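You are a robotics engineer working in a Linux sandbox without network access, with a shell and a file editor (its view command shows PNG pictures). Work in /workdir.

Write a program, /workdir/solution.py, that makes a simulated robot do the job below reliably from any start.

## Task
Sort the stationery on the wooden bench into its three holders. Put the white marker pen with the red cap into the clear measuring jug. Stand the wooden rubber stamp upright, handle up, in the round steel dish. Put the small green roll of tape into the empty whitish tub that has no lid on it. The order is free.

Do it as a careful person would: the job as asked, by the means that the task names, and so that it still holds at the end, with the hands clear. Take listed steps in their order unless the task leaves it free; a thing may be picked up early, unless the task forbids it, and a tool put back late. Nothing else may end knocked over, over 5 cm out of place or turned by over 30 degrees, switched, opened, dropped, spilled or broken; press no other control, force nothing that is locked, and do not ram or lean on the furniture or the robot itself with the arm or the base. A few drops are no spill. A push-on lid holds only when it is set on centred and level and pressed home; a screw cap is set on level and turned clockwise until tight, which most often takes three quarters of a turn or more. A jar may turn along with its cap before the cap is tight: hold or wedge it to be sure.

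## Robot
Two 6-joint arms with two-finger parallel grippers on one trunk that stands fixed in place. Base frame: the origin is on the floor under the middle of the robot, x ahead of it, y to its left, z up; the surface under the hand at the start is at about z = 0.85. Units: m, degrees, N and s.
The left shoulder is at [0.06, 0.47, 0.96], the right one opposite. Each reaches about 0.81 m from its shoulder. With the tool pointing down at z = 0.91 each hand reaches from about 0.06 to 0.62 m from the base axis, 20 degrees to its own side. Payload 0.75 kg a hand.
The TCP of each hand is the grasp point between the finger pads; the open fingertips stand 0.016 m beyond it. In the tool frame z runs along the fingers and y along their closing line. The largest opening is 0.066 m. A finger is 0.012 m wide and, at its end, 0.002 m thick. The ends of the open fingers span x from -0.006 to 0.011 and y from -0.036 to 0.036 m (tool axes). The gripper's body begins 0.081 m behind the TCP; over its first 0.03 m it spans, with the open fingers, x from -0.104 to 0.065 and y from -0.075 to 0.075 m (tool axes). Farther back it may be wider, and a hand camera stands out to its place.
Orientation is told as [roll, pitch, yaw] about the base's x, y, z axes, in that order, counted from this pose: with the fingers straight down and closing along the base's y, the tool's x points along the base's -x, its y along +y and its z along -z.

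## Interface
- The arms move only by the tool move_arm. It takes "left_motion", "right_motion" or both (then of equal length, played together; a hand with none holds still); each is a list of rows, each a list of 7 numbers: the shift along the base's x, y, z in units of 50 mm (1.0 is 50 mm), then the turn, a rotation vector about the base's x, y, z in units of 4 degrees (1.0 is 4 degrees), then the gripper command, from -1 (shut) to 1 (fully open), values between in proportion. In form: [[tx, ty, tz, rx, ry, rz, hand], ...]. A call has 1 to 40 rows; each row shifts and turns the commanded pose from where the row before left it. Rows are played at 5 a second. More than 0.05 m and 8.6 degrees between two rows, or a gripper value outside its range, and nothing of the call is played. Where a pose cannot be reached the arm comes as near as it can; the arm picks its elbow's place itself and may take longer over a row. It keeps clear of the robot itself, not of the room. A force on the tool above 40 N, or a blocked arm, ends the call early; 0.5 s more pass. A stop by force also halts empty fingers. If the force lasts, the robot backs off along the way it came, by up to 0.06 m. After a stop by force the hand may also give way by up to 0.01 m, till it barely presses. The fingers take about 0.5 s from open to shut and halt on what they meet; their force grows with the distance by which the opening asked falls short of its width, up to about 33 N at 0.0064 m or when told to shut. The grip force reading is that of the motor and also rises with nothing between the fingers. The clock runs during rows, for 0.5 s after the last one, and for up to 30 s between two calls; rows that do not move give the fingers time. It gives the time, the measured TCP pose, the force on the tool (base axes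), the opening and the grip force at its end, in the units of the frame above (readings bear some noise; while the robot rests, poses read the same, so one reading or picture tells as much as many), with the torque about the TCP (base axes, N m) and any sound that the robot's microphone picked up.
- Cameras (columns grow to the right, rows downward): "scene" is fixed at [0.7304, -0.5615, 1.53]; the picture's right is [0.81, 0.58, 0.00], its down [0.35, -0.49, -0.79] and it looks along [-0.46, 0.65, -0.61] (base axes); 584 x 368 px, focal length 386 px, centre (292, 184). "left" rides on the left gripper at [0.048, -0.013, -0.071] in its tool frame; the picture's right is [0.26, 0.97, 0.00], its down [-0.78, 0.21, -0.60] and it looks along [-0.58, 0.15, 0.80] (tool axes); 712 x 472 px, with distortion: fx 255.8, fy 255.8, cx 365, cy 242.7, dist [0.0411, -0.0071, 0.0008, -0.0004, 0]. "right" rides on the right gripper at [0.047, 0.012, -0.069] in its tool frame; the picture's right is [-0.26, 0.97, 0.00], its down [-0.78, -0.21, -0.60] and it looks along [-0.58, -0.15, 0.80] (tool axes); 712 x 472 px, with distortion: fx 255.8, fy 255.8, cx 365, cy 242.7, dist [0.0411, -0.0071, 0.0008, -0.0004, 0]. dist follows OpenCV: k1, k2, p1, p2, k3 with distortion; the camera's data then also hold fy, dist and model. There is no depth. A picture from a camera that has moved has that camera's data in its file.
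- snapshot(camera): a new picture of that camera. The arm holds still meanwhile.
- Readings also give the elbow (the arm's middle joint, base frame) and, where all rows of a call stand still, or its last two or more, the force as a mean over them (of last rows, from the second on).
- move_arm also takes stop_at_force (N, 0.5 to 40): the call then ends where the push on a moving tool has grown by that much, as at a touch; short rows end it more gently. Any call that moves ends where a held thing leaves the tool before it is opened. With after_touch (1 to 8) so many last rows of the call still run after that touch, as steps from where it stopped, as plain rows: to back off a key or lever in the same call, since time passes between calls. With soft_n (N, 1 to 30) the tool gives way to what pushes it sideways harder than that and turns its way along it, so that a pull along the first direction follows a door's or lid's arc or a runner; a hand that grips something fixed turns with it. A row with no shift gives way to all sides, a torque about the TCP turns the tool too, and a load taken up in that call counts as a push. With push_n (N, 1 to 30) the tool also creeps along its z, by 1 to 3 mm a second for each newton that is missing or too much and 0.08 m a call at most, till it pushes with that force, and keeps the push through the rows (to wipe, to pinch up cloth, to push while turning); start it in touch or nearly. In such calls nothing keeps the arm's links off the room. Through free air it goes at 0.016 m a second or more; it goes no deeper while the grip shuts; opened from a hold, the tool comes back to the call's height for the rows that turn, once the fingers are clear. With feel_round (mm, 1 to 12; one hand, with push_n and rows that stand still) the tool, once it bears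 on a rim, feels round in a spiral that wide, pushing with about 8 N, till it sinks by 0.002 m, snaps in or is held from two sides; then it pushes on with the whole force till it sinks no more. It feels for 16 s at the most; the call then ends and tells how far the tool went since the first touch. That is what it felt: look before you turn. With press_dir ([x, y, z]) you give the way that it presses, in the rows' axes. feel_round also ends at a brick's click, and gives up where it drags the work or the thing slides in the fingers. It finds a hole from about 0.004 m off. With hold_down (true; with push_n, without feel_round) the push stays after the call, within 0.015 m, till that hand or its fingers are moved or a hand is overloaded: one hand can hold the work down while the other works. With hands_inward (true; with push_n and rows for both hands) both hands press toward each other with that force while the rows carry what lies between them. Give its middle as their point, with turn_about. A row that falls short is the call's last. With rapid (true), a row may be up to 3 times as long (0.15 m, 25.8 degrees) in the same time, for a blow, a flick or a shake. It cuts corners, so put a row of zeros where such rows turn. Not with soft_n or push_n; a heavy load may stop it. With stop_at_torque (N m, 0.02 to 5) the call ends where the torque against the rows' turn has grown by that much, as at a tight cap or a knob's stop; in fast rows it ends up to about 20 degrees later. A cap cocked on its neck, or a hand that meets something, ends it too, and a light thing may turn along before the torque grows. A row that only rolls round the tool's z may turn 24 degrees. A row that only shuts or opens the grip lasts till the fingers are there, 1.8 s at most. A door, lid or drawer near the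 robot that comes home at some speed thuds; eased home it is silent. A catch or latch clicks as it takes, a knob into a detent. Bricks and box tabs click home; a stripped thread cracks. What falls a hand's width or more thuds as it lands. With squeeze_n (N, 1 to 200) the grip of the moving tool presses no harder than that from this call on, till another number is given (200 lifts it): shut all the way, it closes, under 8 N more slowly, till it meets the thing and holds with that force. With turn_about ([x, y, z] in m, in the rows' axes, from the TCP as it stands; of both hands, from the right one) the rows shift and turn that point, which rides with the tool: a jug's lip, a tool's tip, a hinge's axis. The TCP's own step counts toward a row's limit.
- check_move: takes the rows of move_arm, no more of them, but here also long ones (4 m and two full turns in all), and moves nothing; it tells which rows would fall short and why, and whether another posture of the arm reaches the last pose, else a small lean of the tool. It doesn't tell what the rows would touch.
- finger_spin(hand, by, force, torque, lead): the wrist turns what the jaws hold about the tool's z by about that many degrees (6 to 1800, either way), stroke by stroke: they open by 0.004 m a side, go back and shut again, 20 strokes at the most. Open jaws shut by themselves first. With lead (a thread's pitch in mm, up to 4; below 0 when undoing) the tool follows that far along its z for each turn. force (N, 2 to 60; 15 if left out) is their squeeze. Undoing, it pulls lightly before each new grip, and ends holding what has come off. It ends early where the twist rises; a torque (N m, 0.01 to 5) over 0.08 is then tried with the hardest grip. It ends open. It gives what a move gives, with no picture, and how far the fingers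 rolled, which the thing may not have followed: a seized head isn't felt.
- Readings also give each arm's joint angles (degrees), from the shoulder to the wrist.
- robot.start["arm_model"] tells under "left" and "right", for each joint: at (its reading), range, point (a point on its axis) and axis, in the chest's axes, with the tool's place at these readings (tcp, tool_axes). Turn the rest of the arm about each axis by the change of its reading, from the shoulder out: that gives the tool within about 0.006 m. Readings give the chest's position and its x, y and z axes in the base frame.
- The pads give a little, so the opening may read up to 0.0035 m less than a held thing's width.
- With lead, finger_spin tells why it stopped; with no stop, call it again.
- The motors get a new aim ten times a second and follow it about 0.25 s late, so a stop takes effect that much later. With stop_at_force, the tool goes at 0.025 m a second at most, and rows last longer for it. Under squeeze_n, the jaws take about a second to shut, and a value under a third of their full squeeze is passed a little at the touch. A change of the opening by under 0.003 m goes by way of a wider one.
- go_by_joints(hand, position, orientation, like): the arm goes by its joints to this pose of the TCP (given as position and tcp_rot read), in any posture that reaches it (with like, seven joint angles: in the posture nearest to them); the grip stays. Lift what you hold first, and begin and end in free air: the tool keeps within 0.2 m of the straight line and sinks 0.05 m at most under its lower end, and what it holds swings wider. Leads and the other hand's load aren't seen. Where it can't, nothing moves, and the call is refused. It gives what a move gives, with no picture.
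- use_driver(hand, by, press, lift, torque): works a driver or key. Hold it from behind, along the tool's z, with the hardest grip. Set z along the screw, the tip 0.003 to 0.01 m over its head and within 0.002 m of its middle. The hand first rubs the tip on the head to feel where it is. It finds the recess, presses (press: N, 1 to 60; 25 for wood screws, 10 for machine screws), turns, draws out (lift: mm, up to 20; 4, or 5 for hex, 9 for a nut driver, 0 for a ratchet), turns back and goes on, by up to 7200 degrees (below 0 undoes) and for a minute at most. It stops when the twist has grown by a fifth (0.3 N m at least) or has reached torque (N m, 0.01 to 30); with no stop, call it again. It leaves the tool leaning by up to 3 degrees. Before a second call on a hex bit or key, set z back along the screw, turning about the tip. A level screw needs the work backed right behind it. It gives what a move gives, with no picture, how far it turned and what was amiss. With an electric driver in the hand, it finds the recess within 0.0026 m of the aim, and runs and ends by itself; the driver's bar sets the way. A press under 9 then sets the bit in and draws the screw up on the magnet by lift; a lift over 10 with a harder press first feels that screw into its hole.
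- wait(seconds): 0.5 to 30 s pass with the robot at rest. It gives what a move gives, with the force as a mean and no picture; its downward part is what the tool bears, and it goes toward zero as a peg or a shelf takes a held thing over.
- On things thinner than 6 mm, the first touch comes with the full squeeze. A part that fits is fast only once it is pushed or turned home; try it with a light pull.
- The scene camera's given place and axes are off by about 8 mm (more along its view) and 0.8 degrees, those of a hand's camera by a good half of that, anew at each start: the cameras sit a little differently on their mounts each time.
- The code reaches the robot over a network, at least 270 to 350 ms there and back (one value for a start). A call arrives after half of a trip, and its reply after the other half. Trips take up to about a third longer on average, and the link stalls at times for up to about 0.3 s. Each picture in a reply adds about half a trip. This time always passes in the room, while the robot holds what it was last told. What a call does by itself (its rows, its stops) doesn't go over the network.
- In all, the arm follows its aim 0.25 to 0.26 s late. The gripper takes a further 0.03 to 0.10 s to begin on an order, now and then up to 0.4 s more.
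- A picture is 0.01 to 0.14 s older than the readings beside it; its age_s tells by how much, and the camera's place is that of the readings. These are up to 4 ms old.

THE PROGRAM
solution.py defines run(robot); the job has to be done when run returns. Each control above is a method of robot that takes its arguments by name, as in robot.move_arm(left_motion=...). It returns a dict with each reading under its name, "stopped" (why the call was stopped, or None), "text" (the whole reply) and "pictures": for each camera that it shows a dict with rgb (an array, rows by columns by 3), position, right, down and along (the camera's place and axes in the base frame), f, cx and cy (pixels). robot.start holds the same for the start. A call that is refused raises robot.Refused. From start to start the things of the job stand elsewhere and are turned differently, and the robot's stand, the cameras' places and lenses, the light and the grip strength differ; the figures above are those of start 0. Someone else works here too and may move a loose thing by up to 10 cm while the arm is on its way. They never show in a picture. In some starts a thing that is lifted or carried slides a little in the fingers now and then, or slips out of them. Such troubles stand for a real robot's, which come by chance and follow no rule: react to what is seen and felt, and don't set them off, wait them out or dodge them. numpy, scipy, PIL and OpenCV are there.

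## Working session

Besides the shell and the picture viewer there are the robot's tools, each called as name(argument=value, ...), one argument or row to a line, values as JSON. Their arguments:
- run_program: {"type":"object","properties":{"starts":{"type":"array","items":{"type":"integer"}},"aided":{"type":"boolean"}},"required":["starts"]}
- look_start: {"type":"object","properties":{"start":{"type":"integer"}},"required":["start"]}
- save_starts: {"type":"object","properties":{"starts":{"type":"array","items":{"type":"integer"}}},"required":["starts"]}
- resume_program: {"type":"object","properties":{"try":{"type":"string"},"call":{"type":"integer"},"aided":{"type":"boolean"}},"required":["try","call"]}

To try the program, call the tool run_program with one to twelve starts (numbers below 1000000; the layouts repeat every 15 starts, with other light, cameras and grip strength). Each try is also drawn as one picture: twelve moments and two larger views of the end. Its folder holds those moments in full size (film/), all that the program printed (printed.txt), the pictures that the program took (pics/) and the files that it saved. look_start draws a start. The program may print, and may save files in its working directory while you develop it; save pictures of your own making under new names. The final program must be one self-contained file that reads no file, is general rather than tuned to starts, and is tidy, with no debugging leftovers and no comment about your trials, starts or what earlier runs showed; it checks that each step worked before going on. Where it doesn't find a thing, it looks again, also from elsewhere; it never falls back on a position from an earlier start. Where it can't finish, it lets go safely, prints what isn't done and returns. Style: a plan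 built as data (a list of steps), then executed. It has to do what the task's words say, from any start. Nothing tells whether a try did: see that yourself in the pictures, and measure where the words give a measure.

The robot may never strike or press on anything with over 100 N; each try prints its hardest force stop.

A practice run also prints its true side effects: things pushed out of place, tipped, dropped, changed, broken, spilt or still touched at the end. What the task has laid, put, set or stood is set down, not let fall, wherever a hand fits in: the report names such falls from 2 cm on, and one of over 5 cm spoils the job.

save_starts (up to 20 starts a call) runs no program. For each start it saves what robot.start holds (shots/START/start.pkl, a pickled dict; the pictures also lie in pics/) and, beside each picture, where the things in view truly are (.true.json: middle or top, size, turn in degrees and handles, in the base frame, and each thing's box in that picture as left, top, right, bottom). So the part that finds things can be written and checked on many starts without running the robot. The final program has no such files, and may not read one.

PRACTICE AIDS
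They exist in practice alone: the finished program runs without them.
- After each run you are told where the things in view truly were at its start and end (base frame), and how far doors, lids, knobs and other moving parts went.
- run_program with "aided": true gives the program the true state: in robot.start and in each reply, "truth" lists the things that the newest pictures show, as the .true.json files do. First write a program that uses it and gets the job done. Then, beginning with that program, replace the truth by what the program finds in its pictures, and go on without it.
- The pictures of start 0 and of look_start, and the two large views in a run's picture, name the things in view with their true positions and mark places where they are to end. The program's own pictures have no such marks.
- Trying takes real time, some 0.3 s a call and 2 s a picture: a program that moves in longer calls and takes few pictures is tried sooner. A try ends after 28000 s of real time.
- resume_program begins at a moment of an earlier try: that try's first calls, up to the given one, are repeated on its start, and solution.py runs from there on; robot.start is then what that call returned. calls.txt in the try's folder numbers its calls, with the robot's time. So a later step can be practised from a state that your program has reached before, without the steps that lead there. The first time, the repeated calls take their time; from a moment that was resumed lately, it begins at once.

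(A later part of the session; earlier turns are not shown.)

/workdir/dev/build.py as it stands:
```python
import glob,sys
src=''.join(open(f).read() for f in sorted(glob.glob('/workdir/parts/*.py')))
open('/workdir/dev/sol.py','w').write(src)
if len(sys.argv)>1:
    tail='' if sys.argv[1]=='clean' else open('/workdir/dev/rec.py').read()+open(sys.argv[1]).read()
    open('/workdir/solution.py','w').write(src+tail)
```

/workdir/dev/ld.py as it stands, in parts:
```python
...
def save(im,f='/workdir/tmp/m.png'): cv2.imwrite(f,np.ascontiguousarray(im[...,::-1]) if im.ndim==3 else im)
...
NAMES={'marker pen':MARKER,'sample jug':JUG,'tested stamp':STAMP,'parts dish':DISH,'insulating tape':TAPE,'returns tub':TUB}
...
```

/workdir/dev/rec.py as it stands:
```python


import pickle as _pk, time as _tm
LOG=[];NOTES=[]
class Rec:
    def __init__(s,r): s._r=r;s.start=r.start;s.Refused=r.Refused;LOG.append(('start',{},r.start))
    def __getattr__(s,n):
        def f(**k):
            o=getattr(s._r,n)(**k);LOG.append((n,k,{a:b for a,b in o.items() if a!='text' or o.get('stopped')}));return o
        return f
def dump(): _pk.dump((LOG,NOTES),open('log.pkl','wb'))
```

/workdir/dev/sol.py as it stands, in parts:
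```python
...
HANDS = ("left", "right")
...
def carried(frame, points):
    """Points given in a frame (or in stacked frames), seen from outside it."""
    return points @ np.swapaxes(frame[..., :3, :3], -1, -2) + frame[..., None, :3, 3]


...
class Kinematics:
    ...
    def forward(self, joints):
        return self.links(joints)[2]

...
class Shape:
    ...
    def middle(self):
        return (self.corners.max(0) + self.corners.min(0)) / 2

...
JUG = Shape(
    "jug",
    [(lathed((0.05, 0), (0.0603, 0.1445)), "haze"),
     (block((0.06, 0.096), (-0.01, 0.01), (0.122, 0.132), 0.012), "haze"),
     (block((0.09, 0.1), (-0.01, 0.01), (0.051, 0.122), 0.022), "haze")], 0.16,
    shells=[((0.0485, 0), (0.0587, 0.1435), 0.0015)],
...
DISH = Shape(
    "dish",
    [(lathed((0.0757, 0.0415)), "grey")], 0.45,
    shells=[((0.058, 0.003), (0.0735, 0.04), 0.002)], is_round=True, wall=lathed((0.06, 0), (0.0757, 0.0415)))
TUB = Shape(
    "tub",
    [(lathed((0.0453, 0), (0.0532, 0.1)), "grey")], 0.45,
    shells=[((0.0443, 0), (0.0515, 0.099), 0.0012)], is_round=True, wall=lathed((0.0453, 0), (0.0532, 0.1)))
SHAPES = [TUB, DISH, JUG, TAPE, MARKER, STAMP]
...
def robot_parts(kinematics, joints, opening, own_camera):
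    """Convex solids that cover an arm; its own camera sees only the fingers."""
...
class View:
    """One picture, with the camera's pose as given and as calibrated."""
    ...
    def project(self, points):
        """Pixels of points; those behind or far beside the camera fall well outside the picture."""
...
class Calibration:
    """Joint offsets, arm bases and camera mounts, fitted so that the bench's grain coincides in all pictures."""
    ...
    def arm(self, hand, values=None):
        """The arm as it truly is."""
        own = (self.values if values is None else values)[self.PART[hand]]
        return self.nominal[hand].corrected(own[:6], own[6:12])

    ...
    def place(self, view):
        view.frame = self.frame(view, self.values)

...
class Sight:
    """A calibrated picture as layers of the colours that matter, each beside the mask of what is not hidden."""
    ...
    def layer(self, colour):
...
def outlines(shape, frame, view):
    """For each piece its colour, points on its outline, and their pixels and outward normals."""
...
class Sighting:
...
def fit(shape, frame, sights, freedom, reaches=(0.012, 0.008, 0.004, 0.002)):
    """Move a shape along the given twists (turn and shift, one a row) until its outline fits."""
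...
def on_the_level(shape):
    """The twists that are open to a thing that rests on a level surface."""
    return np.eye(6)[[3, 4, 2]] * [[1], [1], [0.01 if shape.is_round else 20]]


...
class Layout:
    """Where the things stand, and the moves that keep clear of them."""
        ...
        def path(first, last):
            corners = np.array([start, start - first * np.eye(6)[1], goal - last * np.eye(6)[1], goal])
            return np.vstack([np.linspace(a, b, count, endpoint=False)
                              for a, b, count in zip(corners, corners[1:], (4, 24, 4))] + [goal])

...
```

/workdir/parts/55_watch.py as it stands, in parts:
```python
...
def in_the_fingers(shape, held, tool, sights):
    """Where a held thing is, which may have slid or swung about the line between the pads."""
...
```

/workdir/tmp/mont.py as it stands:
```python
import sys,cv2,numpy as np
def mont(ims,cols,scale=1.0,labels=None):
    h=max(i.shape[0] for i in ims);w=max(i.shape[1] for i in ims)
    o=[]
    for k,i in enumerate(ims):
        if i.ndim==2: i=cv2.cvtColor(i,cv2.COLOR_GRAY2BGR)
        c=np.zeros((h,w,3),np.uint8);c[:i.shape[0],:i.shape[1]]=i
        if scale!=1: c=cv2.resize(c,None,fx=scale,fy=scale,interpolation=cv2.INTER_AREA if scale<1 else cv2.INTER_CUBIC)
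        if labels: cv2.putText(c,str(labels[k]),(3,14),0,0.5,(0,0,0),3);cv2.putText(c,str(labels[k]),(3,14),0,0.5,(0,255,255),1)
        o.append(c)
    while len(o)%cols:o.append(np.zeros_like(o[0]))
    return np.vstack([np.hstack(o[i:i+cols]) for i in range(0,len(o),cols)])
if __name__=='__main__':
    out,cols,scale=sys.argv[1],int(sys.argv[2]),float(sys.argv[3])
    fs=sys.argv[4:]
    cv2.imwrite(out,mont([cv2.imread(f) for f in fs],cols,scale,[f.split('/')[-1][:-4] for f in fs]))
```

View /workdir/runs/007_start0/film.png

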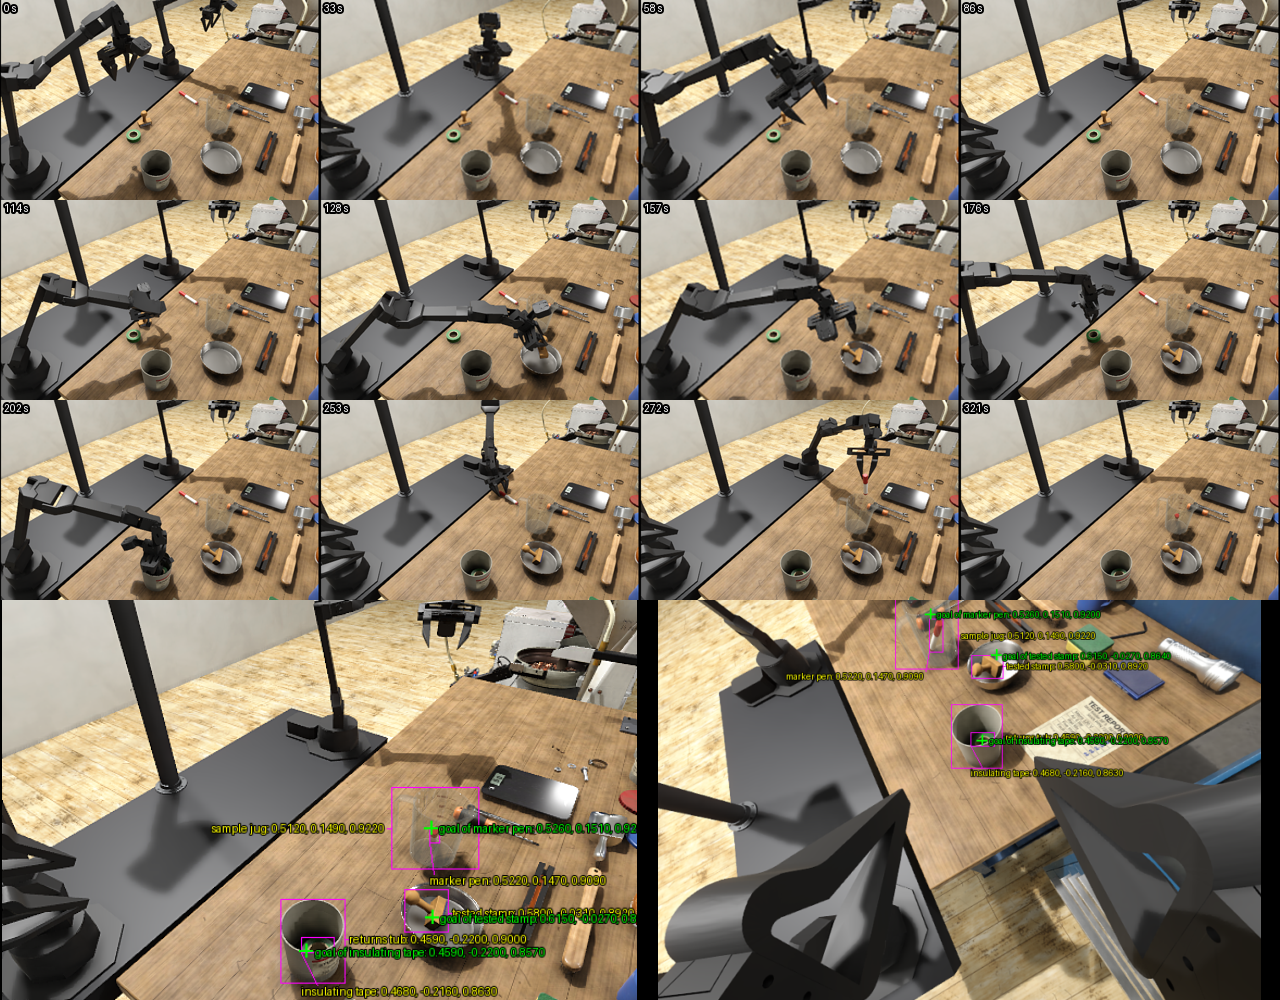

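```bash
cd /workdir
cat > dev/l2.py <<'E'
from ld import *
BY={s.name:s for s in SHAPES}
class Run:
    def __init__(s,run):
        s.LOG,s.NOTES=pickle.load(open(f'/workdir/runs/{run}/log.pkl','rb'))
        s.cal=Calibration(s.LOG[0][2]);s.cal.values=[n[1] for n in s.NOTES if n[0]=='cal'][-1]
        s.wood=[n[1] for n in s.NOTES if n[0]=='wood'][-1];s.V={}
        for n in s.NOTES:
            if n[0]=='view':
                v=View.__new__(View);v.__dict__.update(n[2]);v.truth=n[4];s.cal.place(v);s.V[n[1]]=v
        s.states={n[1]:(Layout({BY[k]:f for k,f in n[2].items()}),n[3] and (n[3][0],BY[n[3][1]],n[3][2])) for n in s.NOTES if n[0]=='state'}
    def sight(s,i):
        v=s.V[i];return Sight(v,s.wood[v.camera],[p for h,(q,o) in v.arms.items() for p in robot_parts(s.cal.arm(h),q,o,h==v.camera)])
    def watch(s,call):
        """call = number in the trace line"""
        L,load=s.states[call+1];S=[s.sight(call+k) for k in(1,2,3)]
        tool=load and s.cal.arm(load[0]).forward(S[0].view.arms[load[0]][0])
        return L,load,tool,S
    def truth(s,S): return {NAMES[t['name']]:t for x in S for t in x.view.truth or [] if t['name'] in NAMES}
def crop(im,uv,half,size=420):
    x,y=np.round(uv).astype(int);im=cv2.copyMakeBorder(im,1000,1000,1000,1000,cv2.BORDER_CONSTANT)
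    x=np.clip(x,-500,1200);y=np.clip(y,-500,900)
    return cv2.resize(im[1000+y-half:1000+y+half,1000+x-half:1000+x+half],(size,size),interpolation=cv2.INTER_CUBIC)
def zoom(s,items,p,r=.07,size=420,im=None,mask=True):
    v=s.view;half=int(np.clip(r*v.focal/np.linalg.norm(p-v.eye),20,240));c=np.round(v.project(p));im=(v.rgb if im is None else im).copy()
    if mask: im[...,2]=np.where(s.free>0,im[...,2],140)
    im=crop(im,c,half,size);k=size/2/half
    for (sh,T),col in zip(items,[(0,255,255),(255,0,255),(255,255,0),(0,255,0)]*3):
        for _,P,n in outlines(sh,T,v):
            for u in (v.project(P)-c+half+.5)*k-.5: cv2.circle(im,tuple(np.round(np.clip(u,-1e4,1e4)*8).astype(int)),12,col,-1,cv2.LINE_AA,3)
    return im
def grey(a): return np.dstack([np.uint8(np.clip(a,0,1)*255)]*3)
E
export OMP_NUM_THREADS=1 OPENBLAS_NUM_THREADS=1; cat > tmp/a1.py <<'E'
import sys;sys.path.insert(0,'/workdir/dev')
from l2 import *
R=Run('007_start0');ims=[]
for c in(43,47):
    L,load,tool,S=R.watch(c);sh=load[1];T=tool@load[2];f=in_the_fingers(sh,load[2],tool,S)
    g=fit(sh,T,S,on_the_level(sh),(.002,));print(f.score,g.score,[round(fit(sh,T,[s],on_the_level(sh),(.002,)).score,2) for s in S])
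    p=carried(T,sh.middle[None])[0]
    ims+=[zoom(s,[(sh,T),(sh,f.frame)],p) for s in S]+[zoom(S[2],[(sh,T)],p,im=grey(S[2].layer('ochre')[...,0]))]
save(mont(ims,4,1))
E
python3 tmp/a1.py
```

```text
0.44982788324285117 0.4058474153859518 [np.float64(0.24), np.float64(0.46), np.float64(0.45)]
0.3324335198024856 0.3350304307144748 [np.float64(0.5), np.float64(0.36), np.float64(0.4)]
```

View /workdir/tmp/m.png

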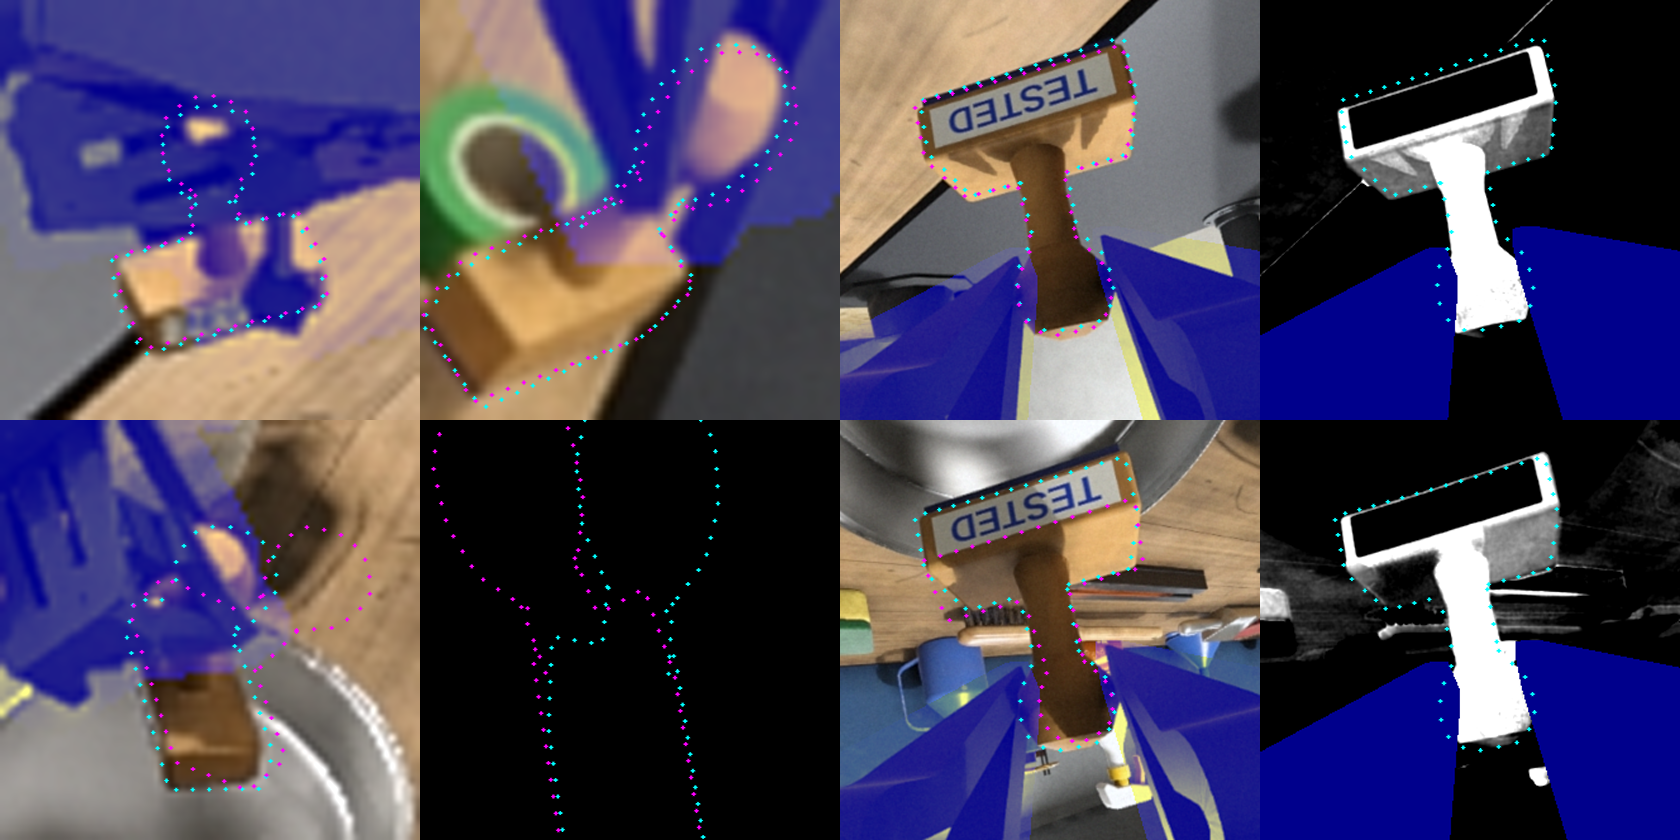

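```bash
cd /workdir; cp dev/x4.py dev/x5.py; cat >> dev/x5.py <<'E'
_itf=in_the_fingers
def in_the_fingers(sh,held,tool,s):
    _itf(sh,held,tool,s);return Sighting(tool@held,1,1)
E
python3 dev/build.py dev/x5.py
```

```text
(no output)
```

run_program(
  starts=[1,2,3,4,5,6],
  aided=true,
)

```text
start 1: the program ran to its end; ended at 304 s after 139 calls; force stops 0; side effects: none; picture: runs/008_start1/film.png
truly, at the start (base frame, m): marker pen middle [0.396, 0.193, 0.859], turned -89.0 degrees; sample jug middle [0.656, 0.241, 0.922], turned 163.0 degrees; tested stamp middle [0.308, 0.051, 0.889], turned -10.0 degrees; parts dish top [0.654, 0.045, 0.864], turned 169.0 degrees; insulating tape middle [0.339, -0.124, 0.859], turned -155.0 degrees; returns tub middle [0.49, -0.234, 0.9], turned -163.0 degrees
truly, at the end (base frame, m): marker pen middle [0.676, 0.238, 0.909], turned 134.0 degrees; sample jug middle [0.656, 0.241, 0.922], turned 163.0 degrees; tested stamp middle [0.654, 0.049, 0.903], turned 112.0 degrees; parts dish top [0.654, 0.045, 0.864], turned 169.0 degrees; insulating tape middle [0.496, -0.234, 0.863], turned -4.0 degrees; returns tub middle [0.49, -0.235, 0.9], turned -163.0 degrees; parts scale tare button middle [0.614, 0.505, 0.869], slid to -0.0 (shut 0.0, open 0.002)
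truly, parts that move: parts scale tare button slides from 0 (shut) to 2 (open) mm: -0 at the start, -0 to -0 on the way, -0 at the end; degreaser spray trigger turns from 0 (shut) to 20 (open) degrees: -0 at the start, -0 to -0 on the way, -0 at the end
the marker is not seen in the jug

start 2: the program ran to its end; ended at 306 s after 128 calls; force stops 0; side effects: none; picture: runs/008_start2/film.png
truly, at the start (base frame, m): marker pen middle [0.285, 0.151, 0.859], turned -155.0 degrees; sample jug middle [0.515, 0.19, 0.922], turned 0.0 degrees; tested stamp middle [0.441, -0.024, 0.889], turned 56.0 degrees; parts dish top [0.568, 0.024, 0.864], turned 87.0 degrees; insulating tape middle [0.264, -0.105, 0.859], turned 114.0 degrees; returns tub middle [0.516, -0.14, 0.9], turned -170.0 degrees; parts scale tare button middle [0.564, 0.455, 0.869], slid to -0.0 (shut 0.0, open 0.002)
truly, at the end (base frame, m): marker pen middle [0.501, 0.187, 0.909], turned -93.0 degrees; sample jug middle [0.515, 0.19, 0.922], turned 0.0 degrees; tested stamp middle [0.566, 0.029, 0.903], turned 56.0 degrees; parts dish top [0.568, 0.024, 0.864], turned 87.0 degrees; insulating tape middle [0.513, -0.131, 0.863], turned -21.0 degrees; returns tub middle [0.516, -0.14, 0.9], turned -170.0 degrees
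truly, parts that move: parts scale tare button slides from 0 (shut) to 2 (open) mm: -0 at the start, -0 to -0 on the way, -0 at the end; degreaser spray trigger turns from 0 (shut) to 20 (open) degrees: -0 at the start, -0 to -0 on the way, -0 at the end
the marker is not seen in the jug

start 3: the program ran to its end; ended at 296 s after 139 calls; force stops 0; side effects: none; picture: runs/008_start3/film.png
truly, at the start (base frame, m): marker pen middle [0.282, 0.278, 0.859], turned 147.0 degrees; sample jug middle [0.536, 0.161, 0.922], turned -15.0 degrees; tested stamp middle [0.36, 0.078, 0.889], turned 84.0 degrees; parts dish top [0.623, -0.046, 0.864], turned -1.0 degrees; insulating tape middle [0.253, -0.232, 0.859], turned 26.0 degrees; returns tub middle [0.436, -0.156, 0.9], turned -121.0 degrees; parts scale tare button middle [0.564, 0.455, 0.869], slid to -0.0 (shut 0.0, open 0.002)
truly, at the end (base frame, m): marker pen middle [0.525, 0.167, 0.909], turned 27.0 degrees; sample jug middle [0.536, 0.161, 0.922], turned -15.0 degrees; tested stamp middle [0.621, -0.047, 0.903], turned 67.0 degrees; parts dish top [0.623, -0.046, 0.864], turned -1.0 degrees; insulating tape middle [0.37, -0.159, 0.863], turned 143.0 degrees; returns tub middle [0.362, -0.163, 0.9], turned -116.0 degrees
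truly, parts that move: parts scale tare button slides from 0 (shut) to 2 (open) mm: -0 at the start, -0 to -0 on the way, -0 at the end; degreaser spray trigger turns from 0 (shut) to 20 (open) degrees: -0 at the start, -0 to -0 on the way, -0 at the end

start 4: the program ran to its end; ended at 324 s after 144 calls; force stops 0; side effects: none; picture: runs/008_start4/film.png
truly, at the start (base frame, m): marker pen middle [0.308, 0.144, 0.859], turned 97.0 degrees; sample jug middle [0.579, 0.221, 0.922], turned 79.0 degrees; tested stamp middle [0.382, 0.133, 0.889], turned -67.0 degrees; parts dish top [0.572, -0.006, 0.864], turned -87.0 degrees; insulating tape middle [0.264, -0.177, 0.859], turned 102.0 degrees; returns tub middle [0.383, -0.214, 0.9], turned -90.0 degrees
truly, at the end (base frame, m): marker pen middle [0.58, 0.206, 0.909], turned -59.0 degrees; sample jug middle [0.579, 0.221, 0.922], turned 79.0 degrees; tested stamp middle [0.57, -0.007, 0.903], turned -93.0 degrees; parts dish top [0.572, -0.006, 0.864], turned -87.0 degrees; insulating tape middle [0.388, -0.213, 0.863], turned -134.0 degrees; returns tub middle [0.383, -0.214, 0.9], turned -91.0 degrees
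truly, parts that move: parts scale tare button slides from 0 (shut) to 2 (open) mm: -0 at the start, -0 to -0 on the way, -0 at the end; degreaser spray trigger turns from 0 (shut) to 20 (open) degrees: -0 at the start, -0 to -0 on the way, -0 at the end

start 5: the program ran to its end; ended at 269 s after 119 calls; force stops 0; side effects: none; picture: runs/008_start5/film.png
truly, at the start (base frame, m): marker pen middle [0.242, 0.043, 0.859], turned -124.0 degrees; sample jug middle [0.539, 0.124, 0.922], turned 10.0 degrees; tested stamp middle [0.255, -0.062, 0.889], turned -2.0 degrees; parts dish top [0.635, -0.073, 0.864], turned -180.0 degrees; insulating tape middle [0.415, -0.255, 0.859], turned -130.0 degrees; returns tub middle [0.428, -0.039, 0.9], turned 92.0 degrees
truly, at the end (base frame, m): marker pen middle [0.29, -0.038, 0.86], turned -113.0 degrees; sample jug middle [0.539, 0.124, 0.922], turned 10.0 degrees; tested stamp middle [0.633, -0.073, 0.903], turned 61.0 degrees; parts dish top [0.635, -0.073, 0.864], turned -180.0 degrees; insulating tape middle [0.427, -0.034, 0.863], turned 139.0 degrees; returns tub middle [0.428, -0.039, 0.9], turned 92.0 degrees; parts scale tare button middle [0.564, 0.455, 0.869], slid to -0.0 (shut 0.0, open 0.002)
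truly, parts that move: parts scale tare button slides from 0 (shut) to 2 (open) mm: -0 at the start, -0 to -0 on the way, -0 at the end
no hand can take the marker to its place

start 6: the program ran to its end; ended at 230 s after 112 calls; force stops 0; side effects: marker is still touched; picture: runs/008_start6/film.png
truly, at the start (base frame, m): marker pen middle [0.32, 0.581, 0.859], turned 86.0 degrees; sample jug middle [0.599, 0.529, 0.922], turned -167.0 degrees; tested stamp middle [0.391, 0.296, 0.889], turned 131.0 degrees; parts dish top [0.659, 0.358, 0.864], turned -4.0 degrees; insulating tape middle [0.314, 0.106, 0.859], turned -11.0 degrees; returns tub middle [0.501, 0.069, 0.9], turned 92.0 degrees
truly, at the end (base frame, m): marker pen middle [0.364, 0.471, 1.171], turned -74.0 degrees; sample jug middle [0.537, 0.484, 0.922], turned -167.0 degrees; tested stamp middle [0.662, 0.359, 0.903], turned 140.0 degrees; parts dish top [0.659, 0.358, 0.864], turned -4.0 degrees; insulating tape middle [0.506, 0.078, 0.863], turned -90.0 degrees; returns tub middle [0.501, 0.069, 0.9], turned 92.0 degrees
truly, parts that move: top tool cabinet drawer slides from 0 (shut) to 375 (open) mm: 0 at the start, 0 to 0 on the way, 0 at the end; second tool cabinet drawer slides from 0 (shut) to 375 (open) mm: 0 at the start, 0 to 0 on the way, 0 at the end; degreaser spray trigger turns from 0 (shut) to 20 (open) degrees: -0 at the start, -0 to -0 on the way, -0 at the end; parts scale tare button slides from 0 (shut) to 2 (open) mm: -0 at the start, -0 to -0 on the way, -0 at the end
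the jug is not where it was
```

```bash
cd /workdir; for s in 1 2 3 4 5 6; do echo "== $s"; grep -E "held|TROUBLE|is_sorted|choose" runs/008_start$s/trace.txt | cut -c1-130; done
```

```text
== 1
[32 85s] choose stamp left hold 1 cost 0.2 rel 0.0 [1, -2, 0, -25, 6, 1983, 0]
  held stamp 0.65 seen 1.2 shift 2.9 rot [0, -1, 1] err [-5, -4, -1] tilt 1
  held stamp 0.60 seen 1.9 shift 3.8 rot [0, 0, 0] err [0, -2, 0] tilt 1
  held stamp 0.50 seen 1.8 shift 5.3 rot [-2, 2, -1] err [1, -3, 0] tilt 0
[64 158s] is_sorted stamp True 0.49 seen 2.7 at [652, 46, 864] [0.654, 0.049, 0.903]
[64 158s] choose tape right hold 6 cost 5.2 rel 5.0 [-3, -2, -13, 498, 71, -2893, 139]
[75 184s] choose tape right hold 6 cost 5.2 rel 5.0 [-3, -2, -13, 499, 71, -2937, 144]
  held tape 0.81 seen 1.3 shift 0.8 rot [0, 0, 0] err [-4, 0, -1] tilt 0
  held tape 0.78 seen 1.6 shift 1.6 rot [1, -4, -1] err [-5, -2, -1] tilt 18
  held tape 0.24 seen 1.3 shift 13.0 rot [-1, -30, -1] err [-9, 0, 12] tilt 18
[106 237s] is_sorted tape True 0.47 seen 1.0 at [494, -236, 853] [0.496, -0.234, 0.863]
[106 237s] choose marker left hold 7 cost 5.6 rel 5.5 [-2, 6, 16, 52, -656, -872, 515]
  held marker 0.61 seen 1.4 shift 5.1 rot [2, 2, -1] err [-3, 0, -1] tilt 2
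  held marker 0.46 seen 0.9 shift 4.7 rot [2, 2, -1] err [-2, -3, 1] tilt 88
  held marker 0.30 seen 0.6 shift 15.3 rot [-2, -11, -1] err [2, -5, -1] tilt 61
[138 296s] is_sorted marker False 0.12 seen 2.1 at [673, 235, 907] [0.676, 0.238, 0.909]
== 2
[31 84s] choose stamp right hold 2 cost 0.0 rel 0.0 [-2, -7, 0, 227, 102, -2129, 20]
  held stamp 0.34 seen 1.7 shift 12.8 rot [-1, 10, 2] err [2, 2, -3] tilt 1
  held stamp 0.42 seen 1.5 shift 6.2 rot [-1, 3, 1] err [0, 1, -3] tilt 1
  held stamp 0.35 seen 1.5 shift 7.6 rot [0, 3, 1] err [0, 2, -3] tilt 0
[63 158s] is_sorted stamp True 0.49 seen 2.8 at [564, 27, 864] [0.566, 0.029, 0.903]
[63 158s] choose tape right hold 5 cost 6.3 rel 5.1 [0, -4, 13, 439, -16, -1446, 75]
  held tape 0.79 seen 1.6 shift 3.2 rot [0, -2, -2] err [-4, -1, -1] tilt 2
  held tape 0.88 seen 1.0 shift 3.3 rot [3, -4, -2] err [-4, 0, 0] tilt 25
  held tape 0.41 seen 1.1 shift 6.0 rot [8, 45, -6] err [-6, 3, -5] tilt 19
[95 226s] is_sorted tape True 0.67 seen 1.0 at [511, -132, 853] [0.513, -0.131, 0.863]
[95 226s] choose marker left hold 3 cost 1.1 rel 0.7 [-5, -9, 0, -92, 429, 1891, 279]
  held marker 0.53 seen 1.9 shift 1.2 rot [0, -1, 0] err [-3, -1, 1] tilt 1
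  held marker 0.42 seen 1.3 shift 3.6 rot [1, -1, 0] err [-2, -1, 0] tilt 67
  held marker 0.24 seen 1.8 shift 8.2 rot [0, -5, 0] err [-3, 2, -3] tilt 56
[127 297s] is_sorted marker False 0.34 seen 2.6 at [500, 185, 907] [0.501, 0.187, 0.909]
== 3
[31 85s] choose stamp right hold 2 cost 0.0 rel 0.0 [0, -2, 0, -80, 18, -1969, 6]
  held stamp 0.59 seen 1.7 shift 1.8 rot [1, 0, 0] err [-5, 3, 1] tilt 1
  held stamp 0.60 seen 1.2 shift 6.0 rot [1, 0, -1] err [-2, 3, -2] tilt 0
  held stamp 0.36 seen 1.6 shift 10.6 rot [-3, 5, 2] err [3, 6, -2] tilt 0
[62 149s] is_sorted stamp True 0.47 seen 2.9 at [617, -45, 864] [0.621, -0.047, 0.903]
[62 149s] choose tape right hold 6 cost 5.2 rel 5.0 [-3, -2, -13, 509, 84, -3005, 165]
[67 157s] choose tape right hold 6 cost 5.2 rel 5.0 [-3, -2, -13, 510, 83, -2928, 159]
  held tape 0.71 seen 1.6 shift 2.2 rot [1, 0, 0] err [-6, 2, 0] tilt 3
  held tape 0.86 seen 1.3 shift 2.0 rot [3, -1, -2] err [-7, 2, 0] tilt 16
  held tape 0.27 seen 1.3 shift 12.8 rot [0, -20, 0] err [-11, 6, 11] tilt 15
[98 212s] is_sorted tape True 0.46 seen 1.2 at [366, -158, 853] [0.37, -0.159, 0.863]
[98 212s] choose marker left hold 4 cost 3.1 rel 3.1 [-5, -11, 14, -112, 587, 3198, 113]
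[104 226s] choose marker left hold 4 cost 3.1 rel 3.1 [-5, -11, 14, -112, 587, 3198, 113]
  held marker 0.55 seen 1.6 shift 5.4 rot [1, -2, -1] err [-8, 1, 1] tilt 1
  held marker 0.48 seen 1.3 shift 3.9 rot [0, 0, -1] err [-7, 3, 1] tilt 58
  held marker 0.45 seen 1.3 shift 4.4 rot [1, 0, -1] err [-7, 3, 0] tilt 57
  held marker 0.38 seen 1.8 shift 6.5 rot [0, -2, 0] err [-8, 3, 0] tilt 53
[138 287s] is_sorted marker True 0.38 seen 2.2 at [515, 169, 907] [0.525, 0.167, 0.909]
== 4
[31 86s] choose stamp right hold 2 cost 0.0 rel 0.0 [3, -3, 0, -90, -3, 1547, 3]
  held stamp 0.37 seen 1.7 shift 9.0 rot [7, -6, 0] err [3, 0, -1] tilt 2
  held stamp 0.32 seen 1.8 shift 16.1 rot [4, -3, -8] err [12, 2, -2] tilt 2
  held stamp 0.37 seen 1.8 shift 15.8 rot [5, 0, -7] err [14, 4, -2] tilt 1
[62 152s] is_sorted stamp True 0.38 seen 2.6 at [571, -11, 864] [0.57, -0.007, 0.903]
[62 152s] choose tape right hold 6 cost 5.2 rel 5.0 [-3, -2, -13, 509, 84, -3005, 165]
[67 160s] choose tape right hold 6 cost 5.2 rel 5.0 [-3, -2, -13, 509, 84, -3005, 165]
  held tape 0.76 seen 1.6 shift 2.9 rot [1, -2, -1] err [0, -1, 0] tilt 0
  held tape 0.84 seen 1.2 shift 3.1 rot [3, -4, -2] err [-1, -3, 0] tilt 17
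  held tape 0.25 seen 1.4 shift 7.7 rot [1, 22, 0] err [-5, 1, 4] tilt 18
[97 218s] is_sorted tape True 0.58 seen 1.0 at [387, -214, 853] [0.388, -0.213, 0.863]
[97 218s] choose marker left hold 3 cost 1.1 rel 0.7 [-5, -9, 0, -106, 422, 2251, 240]
[103 237s] choose marker left hold 3 cost 1.1 rel 0.7 [-5, -9, 0, -106, 422, 2251, 240]
  held marker 0.43 seen 1.7 shift 2.0 rot [0, 0, -1] err [2, -5, -1] tilt 2
  held marker 0.25 seen 1.2 shift 3.7 rot [1, 0, 2] err [5, -2, -2] tilt 69
  held marker 0.30 seen 1.3 shift 5.3 rot [1, 2, -2] err [3, -5, 2] tilt 58
  held marker 0.25 seen 1.4 shift 28.7 rot [0, 11, 0] err [11, -14, -13] tilt 68
  held marker 0.29 seen 1.3 shift 5.9 rot [1, 2, -2] err [2, -5, 4] tilt 58
[143 315s] is_sorted marker True 0.35 seen 2.5 at [583, 203, 907] [0.58, 0.206, 0.909]
== 5
[32 88s] choose stamp right hold 2 cost 0.2 rel 0.0 [-1, 2, 0, 2, 36, -2034, 0]
  held stamp 0.58 seen 1.8 shift 2.8 rot [0, 0, -1] err [2, -2, 1] tilt 1
  held stamp 0.48 seen 1.9 shift 8.6 rot [0, -5, -1] err [-1, 0, 3] tilt 0
  held stamp 0.40 seen 1.9 shift 3.7 rot [0, 3, 0] err [5, 3, -1] tilt 0
[63 153s] is_sorted stamp True 0.37 seen 2.9 at [634, -72, 864] [0.633, -0.073, 0.903]
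[63 153s] choose tape right hold 5 cost 7.4 rel 6.3 [1, 0, 17, 542, -42, -1201, 99]
[73 169s] choose tape right hold 5 cost 7.4 rel 6.3 [1, 0, 17, 542, -42, -1201, 99]
  held tape 0.80 seen 1.4 shift 3.1 rot [1, -2, -1] err [0, 0, 0] tilt 1
  held tape 0.76 seen 1.6 shift 2.1 rot [2, -2, -1] err [-1, -1, -2] tilt 24
  held tape 0.46 seen 1.0 shift 16.0 rot [1, -22, -3] err [2, -2, 13] tilt 19
  held tape 0.81 seen 1.4 shift 1.8 rot [2, -6, -3] err [-1, -1, -2] tilt 23
  held tape 0.49 seen 1.4 shift 4.3 rot [12, 40, -8] err [-3, 2, -3] tilt 20
[112 234s] is_sorted tape True 0.64 seen 1.0 at [427, -31, 853] [0.427, -0.034, 0.863]
[112 234s] choose marker left hold 9 cost 1.0 rel 0.6 [-5, -9, 0, -90, 426, 1819, 216]
[118 256s] choose TROUBLE no hand can take the marker to its place
== 6
[31 85s] choose stamp left hold 3 cost 0.0 rel 0.0 [-1, 4, 0, 0, -25, -656, 1]
  held stamp 0.58 seen 1.5 shift 4.3 rot [2, 2, -1] err [1, 3, -1] tilt 1
  held stamp 0.59 seen 1.5 shift 5.0 rot [2, 1, 0] err [0, 4, -1] tilt 2
  held stamp 0.54 seen 1.5 shift 7.1 rot [1, 3, -2] err [2, 4, -1] tilt 1
[62 147s] is_sorted stamp True 0.38 seen 2.8 at [659, 363, 864] [0.662, 0.359, 0.903]
[62 147s] choose tape left hold 6 cost 5.1 rel 4.9 [-3, -2, -13, 501, 93, -2269, 121]
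  held tape 0.87 seen 1.2 shift 4.9 rot [0, -1, 1] err [-1, 3, 0] tilt 0
  held tape 0.76 seen 1.0 shift 3.5 rot [0, -16, 0] err [-1, 2, -1] tilt 19
  held tape 0.22 seen 1.2 shift 5.1 rot [0, 32, -3] err [-5, -4, 2] tilt 15
[93 197s] is_sorted tape True 0.70 seen 0.9 at [507, 80, 853] [0.506, 0.078, 0.863]
[93 197s] choose marker left hold 9 cost 1.0 rel 0.6 [-6, -10, 0, -102, 428, 2269, 218]
  held marker 0.43 seen 0.8 shift 2.6 rot [1, 1, -2] err [-3, -2, 1] tilt 4
  held marker 0.36 seen 1.0 shift 7.7 rot [3, 5, -1] err [-1, 1, 5] tilt 70
[111 224s] watch TROUBLE the jug is not where it was
```

```bash
cd /workdir; cat > tmp/a2.py <<'E'
import sys;sys.path.insert(0,'/workdir/dev')
from l2 import *
# timeline of true moves of things that are not held
for run in sys.argv[1:]:
    LOG,NOTES=pickle.load(open(f'/workdir/runs/{run}/log.pkl','rb'));last={};tools={}
    for i,(n,k,o) in enumerate(LOG):
        for h in HANDS:
            if h+'_position' in o: tools[h]=(np.array(o[h+'_position']),o[h+'_gripper_width'])
        if o.get('stopped'): print(run,i,'STOP',o['stopped'])
        for t in o.get('truth') or []:
            if t['name'] not in NAMES: continue
            c=np.array(t.get('centre',t.get('top')));p=last.get(t['name'])
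            if p is not None and np.linalg.norm(c-p[0])>.0025 and min(w for _,w in tools.values())>.035 and np.linalg.norm(c[2]-p[0][2])<.003 or p is not None and NAMES[t['name']] in(JUG,TUB,DISH) and np.linalg.norm(c-p[0])>.0025:
                print(run,'calls',p[1],i,t['name'],p[0],'->',c,'yaw',p[2],t['yaw'],'tool dist',[round(float(np.linalg.norm(x-p[0])),2) for x,_ in tools.values()])
            last[t['name']]=(c,i,t['yaw'])
E
python3 tmp/a2.py 008_start{1,2,3,4,5,6}
```

```text
008_start1 calls 70 71 insulating tape [ 0.339 -0.124  0.859] -> [ 0.428 -0.113  0.859] yaw -155.0 -159.0 tool dist [0.7, 0.03]
008_start3 calls 63 64 returns tub [ 0.436 -0.156  0.9  ] -> [ 0.361 -0.166  0.903] yaw -121.0 -119.0 tool dist [0.72, 0.22]
008_start3 calls 64 65 returns tub [ 0.361 -0.166  0.903] -> [ 0.362 -0.163  0.9  ] yaw -119.0 -116.0 tool dist [0.72, 0.15]
008_start5 calls 114 115 marker pen [0.242 0.043 0.859] -> [ 0.283 -0.026  0.86 ] yaw -124.0 -115.0 tool dist [0.11, 0.65]
008_start5 calls 115 116 marker pen [ 0.283 -0.026  0.86 ] -> [ 0.29  -0.038  0.86 ] yaw -115.0 -113.0 tool dist [0.16, 0.58]
008_start6 calls 56 57 sample jug [0.599 0.529 0.922] -> [0.579 0.515 0.922] yaw -167.0 -167.0 tool dist [0.17, 1.08]
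008_start6 calls 57 58 sample jug [0.579 0.515 0.922] -> [0.545 0.49  0.922] yaw -167.0 -167.0 tool dist [0.17, 1.06]
008_start6 calls 58 59 sample jug [0.545 0.49  0.922] -> [0.537 0.484 0.922] yaw -167.0 -167.0 tool dist [0.21, 1.03]
```

```bash
cd /workdir; awk '/choose tape/{c++} c==1' runs/008_start1/trace.txt | grep -vE "track (tub|dish|jug|marker)"; echo; awk '/choose marker/{c++} c>=1' runs/008_start5/trace.txt; echo; grep -E "jug|^\[" runs/008_start6/trace.txt | grep -vE "follow|opening" | cut -c1-100; for s in 1 2 3 4 5 6; do echo == $s; awk '/track/ && $7>8' runs/008_start$s/trace.txt | grep -v "seen 0.[0-3]"; done
```

```text
[64 158s] choose tape right hold 6 cost 5.2 rel 5.0 [-3, -2, -13, 498, 71, -2893, 139]
[66 169s] opening 0.036 0.036 0.0
[67 175s] watch ['tape']
  track tape 0.78 seen 2.9 shift 1.2 err [-4, 0, 0] tilt 0
  track stamp 0.22 seen 2.0 shift 6.2 err [-5, -4, 3] tilt 0
[71 180s] follow right to [314, -112, 872] err [18, 3, -2] [-2, -2, 0] F [3.2, 5.2, 6.0]
[71 180s] watch ['tape']
  track tape 0.65 seen 1.7 shift 89.8 err [-3, -2, 0] tilt 0
  track stamp 0.22 seen 2.0 shift 6.5 err [-6, -3, 3] tilt 0
[75 184s] follow right to [314, -112, 942] err [-3, 4, -8] [-1, 0, 3] F [-0.5, -2.3, -9.3]

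[112 234s] choose marker left hold 9 cost 1.0 rel 0.6 [-5, -9, 0, -90, 426, 1819, 216]
[114 248s] opening 0.05 0.05 0.0
[115 256s] watch ['marker']
  track tub 0.40 seen 2.2 shift 0.0 err [-1, -1, 0] tilt 0
  track dish 0.41 seen 2.0 shift 1.6 err [-1, -1, 27] tilt None
  track jug 0.18 seen 1.2 shift 0.3 err [4, 1, 0] tilt 0
  track marker 0.46 seen 2.0 shift 105.9 err [-1, 2, -1] tilt 108
  track stamp 0.13 seen 2.0 shift 21.1 err [-2, 0, 0] tilt 0
[118 256s] choose TROUBLE no hand can take the marker to its place

  locate jug 0.25 seen 6.0 [611, 535, 850] err [-7, 1, 0] tilt 0
[31 85s] choose stamp left hold 3 cost 0.0 rel 0.0 [-1, 4, 0, 0, -25, -656, 1]
[33 103s] watch ['stamp']
  track jug 0.28 seen 1.3 shift 2.2 err [-6, 3, 0] tilt 0
[37 108s] watch ['stamp']
  track jug 0.20 seen 1.1 shift 2.7 err [-6, 4, 0] tilt 0
[42 114s] watch []
  track jug 0.21 seen 1.4 shift 1.9 err [-5, 1, 0] tilt 0
[46 120s] watch ['dish']
  track jug 0.25 seen 0.4 shift 2.8 err [-6, 4, 0] tilt 0
[50 125s] watch []
  track jug 0.22 seen 0.5 shift 3.8 err [-6, 5, 0] tilt 0
[62 147s] is_sorted stamp True 0.38 seen 2.8 at [659, 363, 864] [0.662, 0.359, 0.903]
[62 147s] choose tape left hold 6 cost 5.1 rel 4.9 [-3, -2, -13, 501, 93, -2269, 121]
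[64 155s] watch ['tape']
  track jug 0.01 seen 1.0 shift 15.6 err [51, 62, 0] tilt 0
[68 160s] watch ['tape']
  track jug 0.01 seen 1.0 shift 12.8 err [53, 59, 0] tilt 0
[73 166s] watch []
  track jug 0.03 seen 0.9 shift 22.7 err [77, 42, 0] tilt 0
[77 172s] watch ['tub']
  track jug 0.03 seen 0.9 shift 21.8 err [76, 42, 0] tilt 0
[81 178s] watch []
  track jug 0.01 seen 1.0 shift 13.0 err [61, 58, 0] tilt 0
[93 197s] is_sorted tape True 0.70 seen 0.9 at [507, 80, 853] [0.506, 0.078, 0.863]
[93 197s] choose marker left hold 9 cost 1.0 rel 0.6 [-6, -10, 0, -102, 428, 2269, 218]
[95 206s] watch ['marker']
  track jug 0.01 seen 1.0 shift 12.8 err [59, 59, 0] tilt 0
[99 210s] watch ['marker']
  track jug 0.01 seen 1.0 shift 16.0 err [51, 62, 0] tilt 0
[104 216s] watch []
  track jug 0.01 seen 1.0 shift 12.0 err [58, 58, 0] tilt 0
[108 224s] watch ['jug']
  track jug 0.02 seen 1.1 shift 13.8 err [46, 36, 0] tilt 0
[111 224s] watch TROUBLE the jug is not where it was
== 1
  track tape 0.65 seen 1.7 shift 89.8 err [-3, -2, 0] tilt 0
== 2
== 3
  track tub 0.50 seen 2.3 shift 74.1 err [-6, 2, 0] tilt 0
  track stamp 0.21 seen 1.4 shift 14.5 err [-8, 8, 1] tilt 0
  track stamp 0.22 seen 2.6 shift 12.9 err [-6, 7, 1] tilt 0
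  track stamp 0.23 seen 2.6 shift 8.2 err [-5, 6, 1] tilt 0
  track stamp 0.25 seen 2.5 shift 8.1 err [-6, 7, 1] tilt 0
  track stamp 0.24 seen 2.0 shift 9.9 err [-6, 7, 1] tilt 0
  track stamp 0.29 seen 2.7 shift 10.8 err [-7, 5, 1] tilt 0
  track stamp 0.24 seen 2.2 shift 9.3 err [-8, 4, 1] tilt 0
== 4
  track stamp 0.23 seen 2.0 shift 11.6 err [0, -9, 0] tilt 0
  track stamp 0.24 seen 2.0 shift 14.5 err [2, 3, 0] tilt 0
  track stamp 0.39 seen 2.3 shift 12.1 err [-1, -8, 0] tilt 0
== 5
  track stamp 0.16 seen 2.4 shift 9.1 err [-4, 0, 0] tilt 0
  track stamp 0.20 seen 2.4 shift 10.1 err [-5, 0, 0] tilt 0
  track stamp 0.08 seen 2.0 shift 11.2 err [1, -8, 0] tilt 0
  track stamp 0.28 seen 3.0 shift 9.6 err [2, -2, 0] tilt 0
  track stamp 0.36 seen 2.6 shift 13.8 err [5, -4, 0] tilt 0
  track stamp 0.11 seen 2.1 shift 10.7 err [-4, -1, 0] tilt 0
  track marker 0.46 seen 2.0 shift 105.9 err [-1, 2, -1] tilt 108
  track stamp 0.13 seen 2.0 shift 21.1 err [-2, 0, 0] tilt 0
== 6
  track marker 0.57 seen 0.6 shift 9.1 err [-2, 11, 0] tilt 0
  track marker 0.50 seen 0.4 shift 9.7 err [-2, 12, 0] tilt 0
  track jug 0.01 seen 1.0 shift 15.6 err [51, 62, 0] tilt 0
  track stamp 0.36 seen 1.0 shift 8.9 err [-5, 6, 0] tilt 0
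  track jug 0.01 seen 1.0 shift 12.8 err [53, 59, 0] tilt 0
  track stamp 0.36 seen 1.0 shift 9.1 err [-5, 6, 0] tilt 0
  track jug 0.03 seen 0.9 shift 22.7 err [77, 42, 0] tilt 0
  track stamp 0.36 seen 1.0 shift 9.0 err [-5, 6, 0] tilt 0
  track jug 0.03 seen 0.9 shift 21.8 err [76, 42, 0] tilt 0
  track stamp 0.35 seen 1.0 shift 9.1 err [-5, 6, 0] tilt 0
  track jug 0.01 seen 1.0 shift 13.0 err [61, 58, 0] tilt 0
  track stamp 0.37 seen 1.0 shift 8.9 err [-5, 6, 0] tilt 0
  track jug 0.01 seen 1.0 shift 12.8 err [59, 59, 0] tilt 0
  track stamp 0.36 seen 1.0 shift 9.1 err [-5, 6, 0] tilt 0
  track jug 0.01 seen 1.0 shift 16.0 err [51, 62, 0] tilt 0
  track stamp 0.37 seen 1.0 shift 8.6 err [-5, 6, 0] tilt 0
  track jug 0.01 seen 1.0 shift 12.0 err [58, 58, 0] tilt 0
  track stamp 0.36 seen 1.0 shift 8.9 err [-5, 6, 0] tilt 0
  track jug 0.02 seen 1.1 shift 13.8 err [46, 36, 0] tilt 0
```

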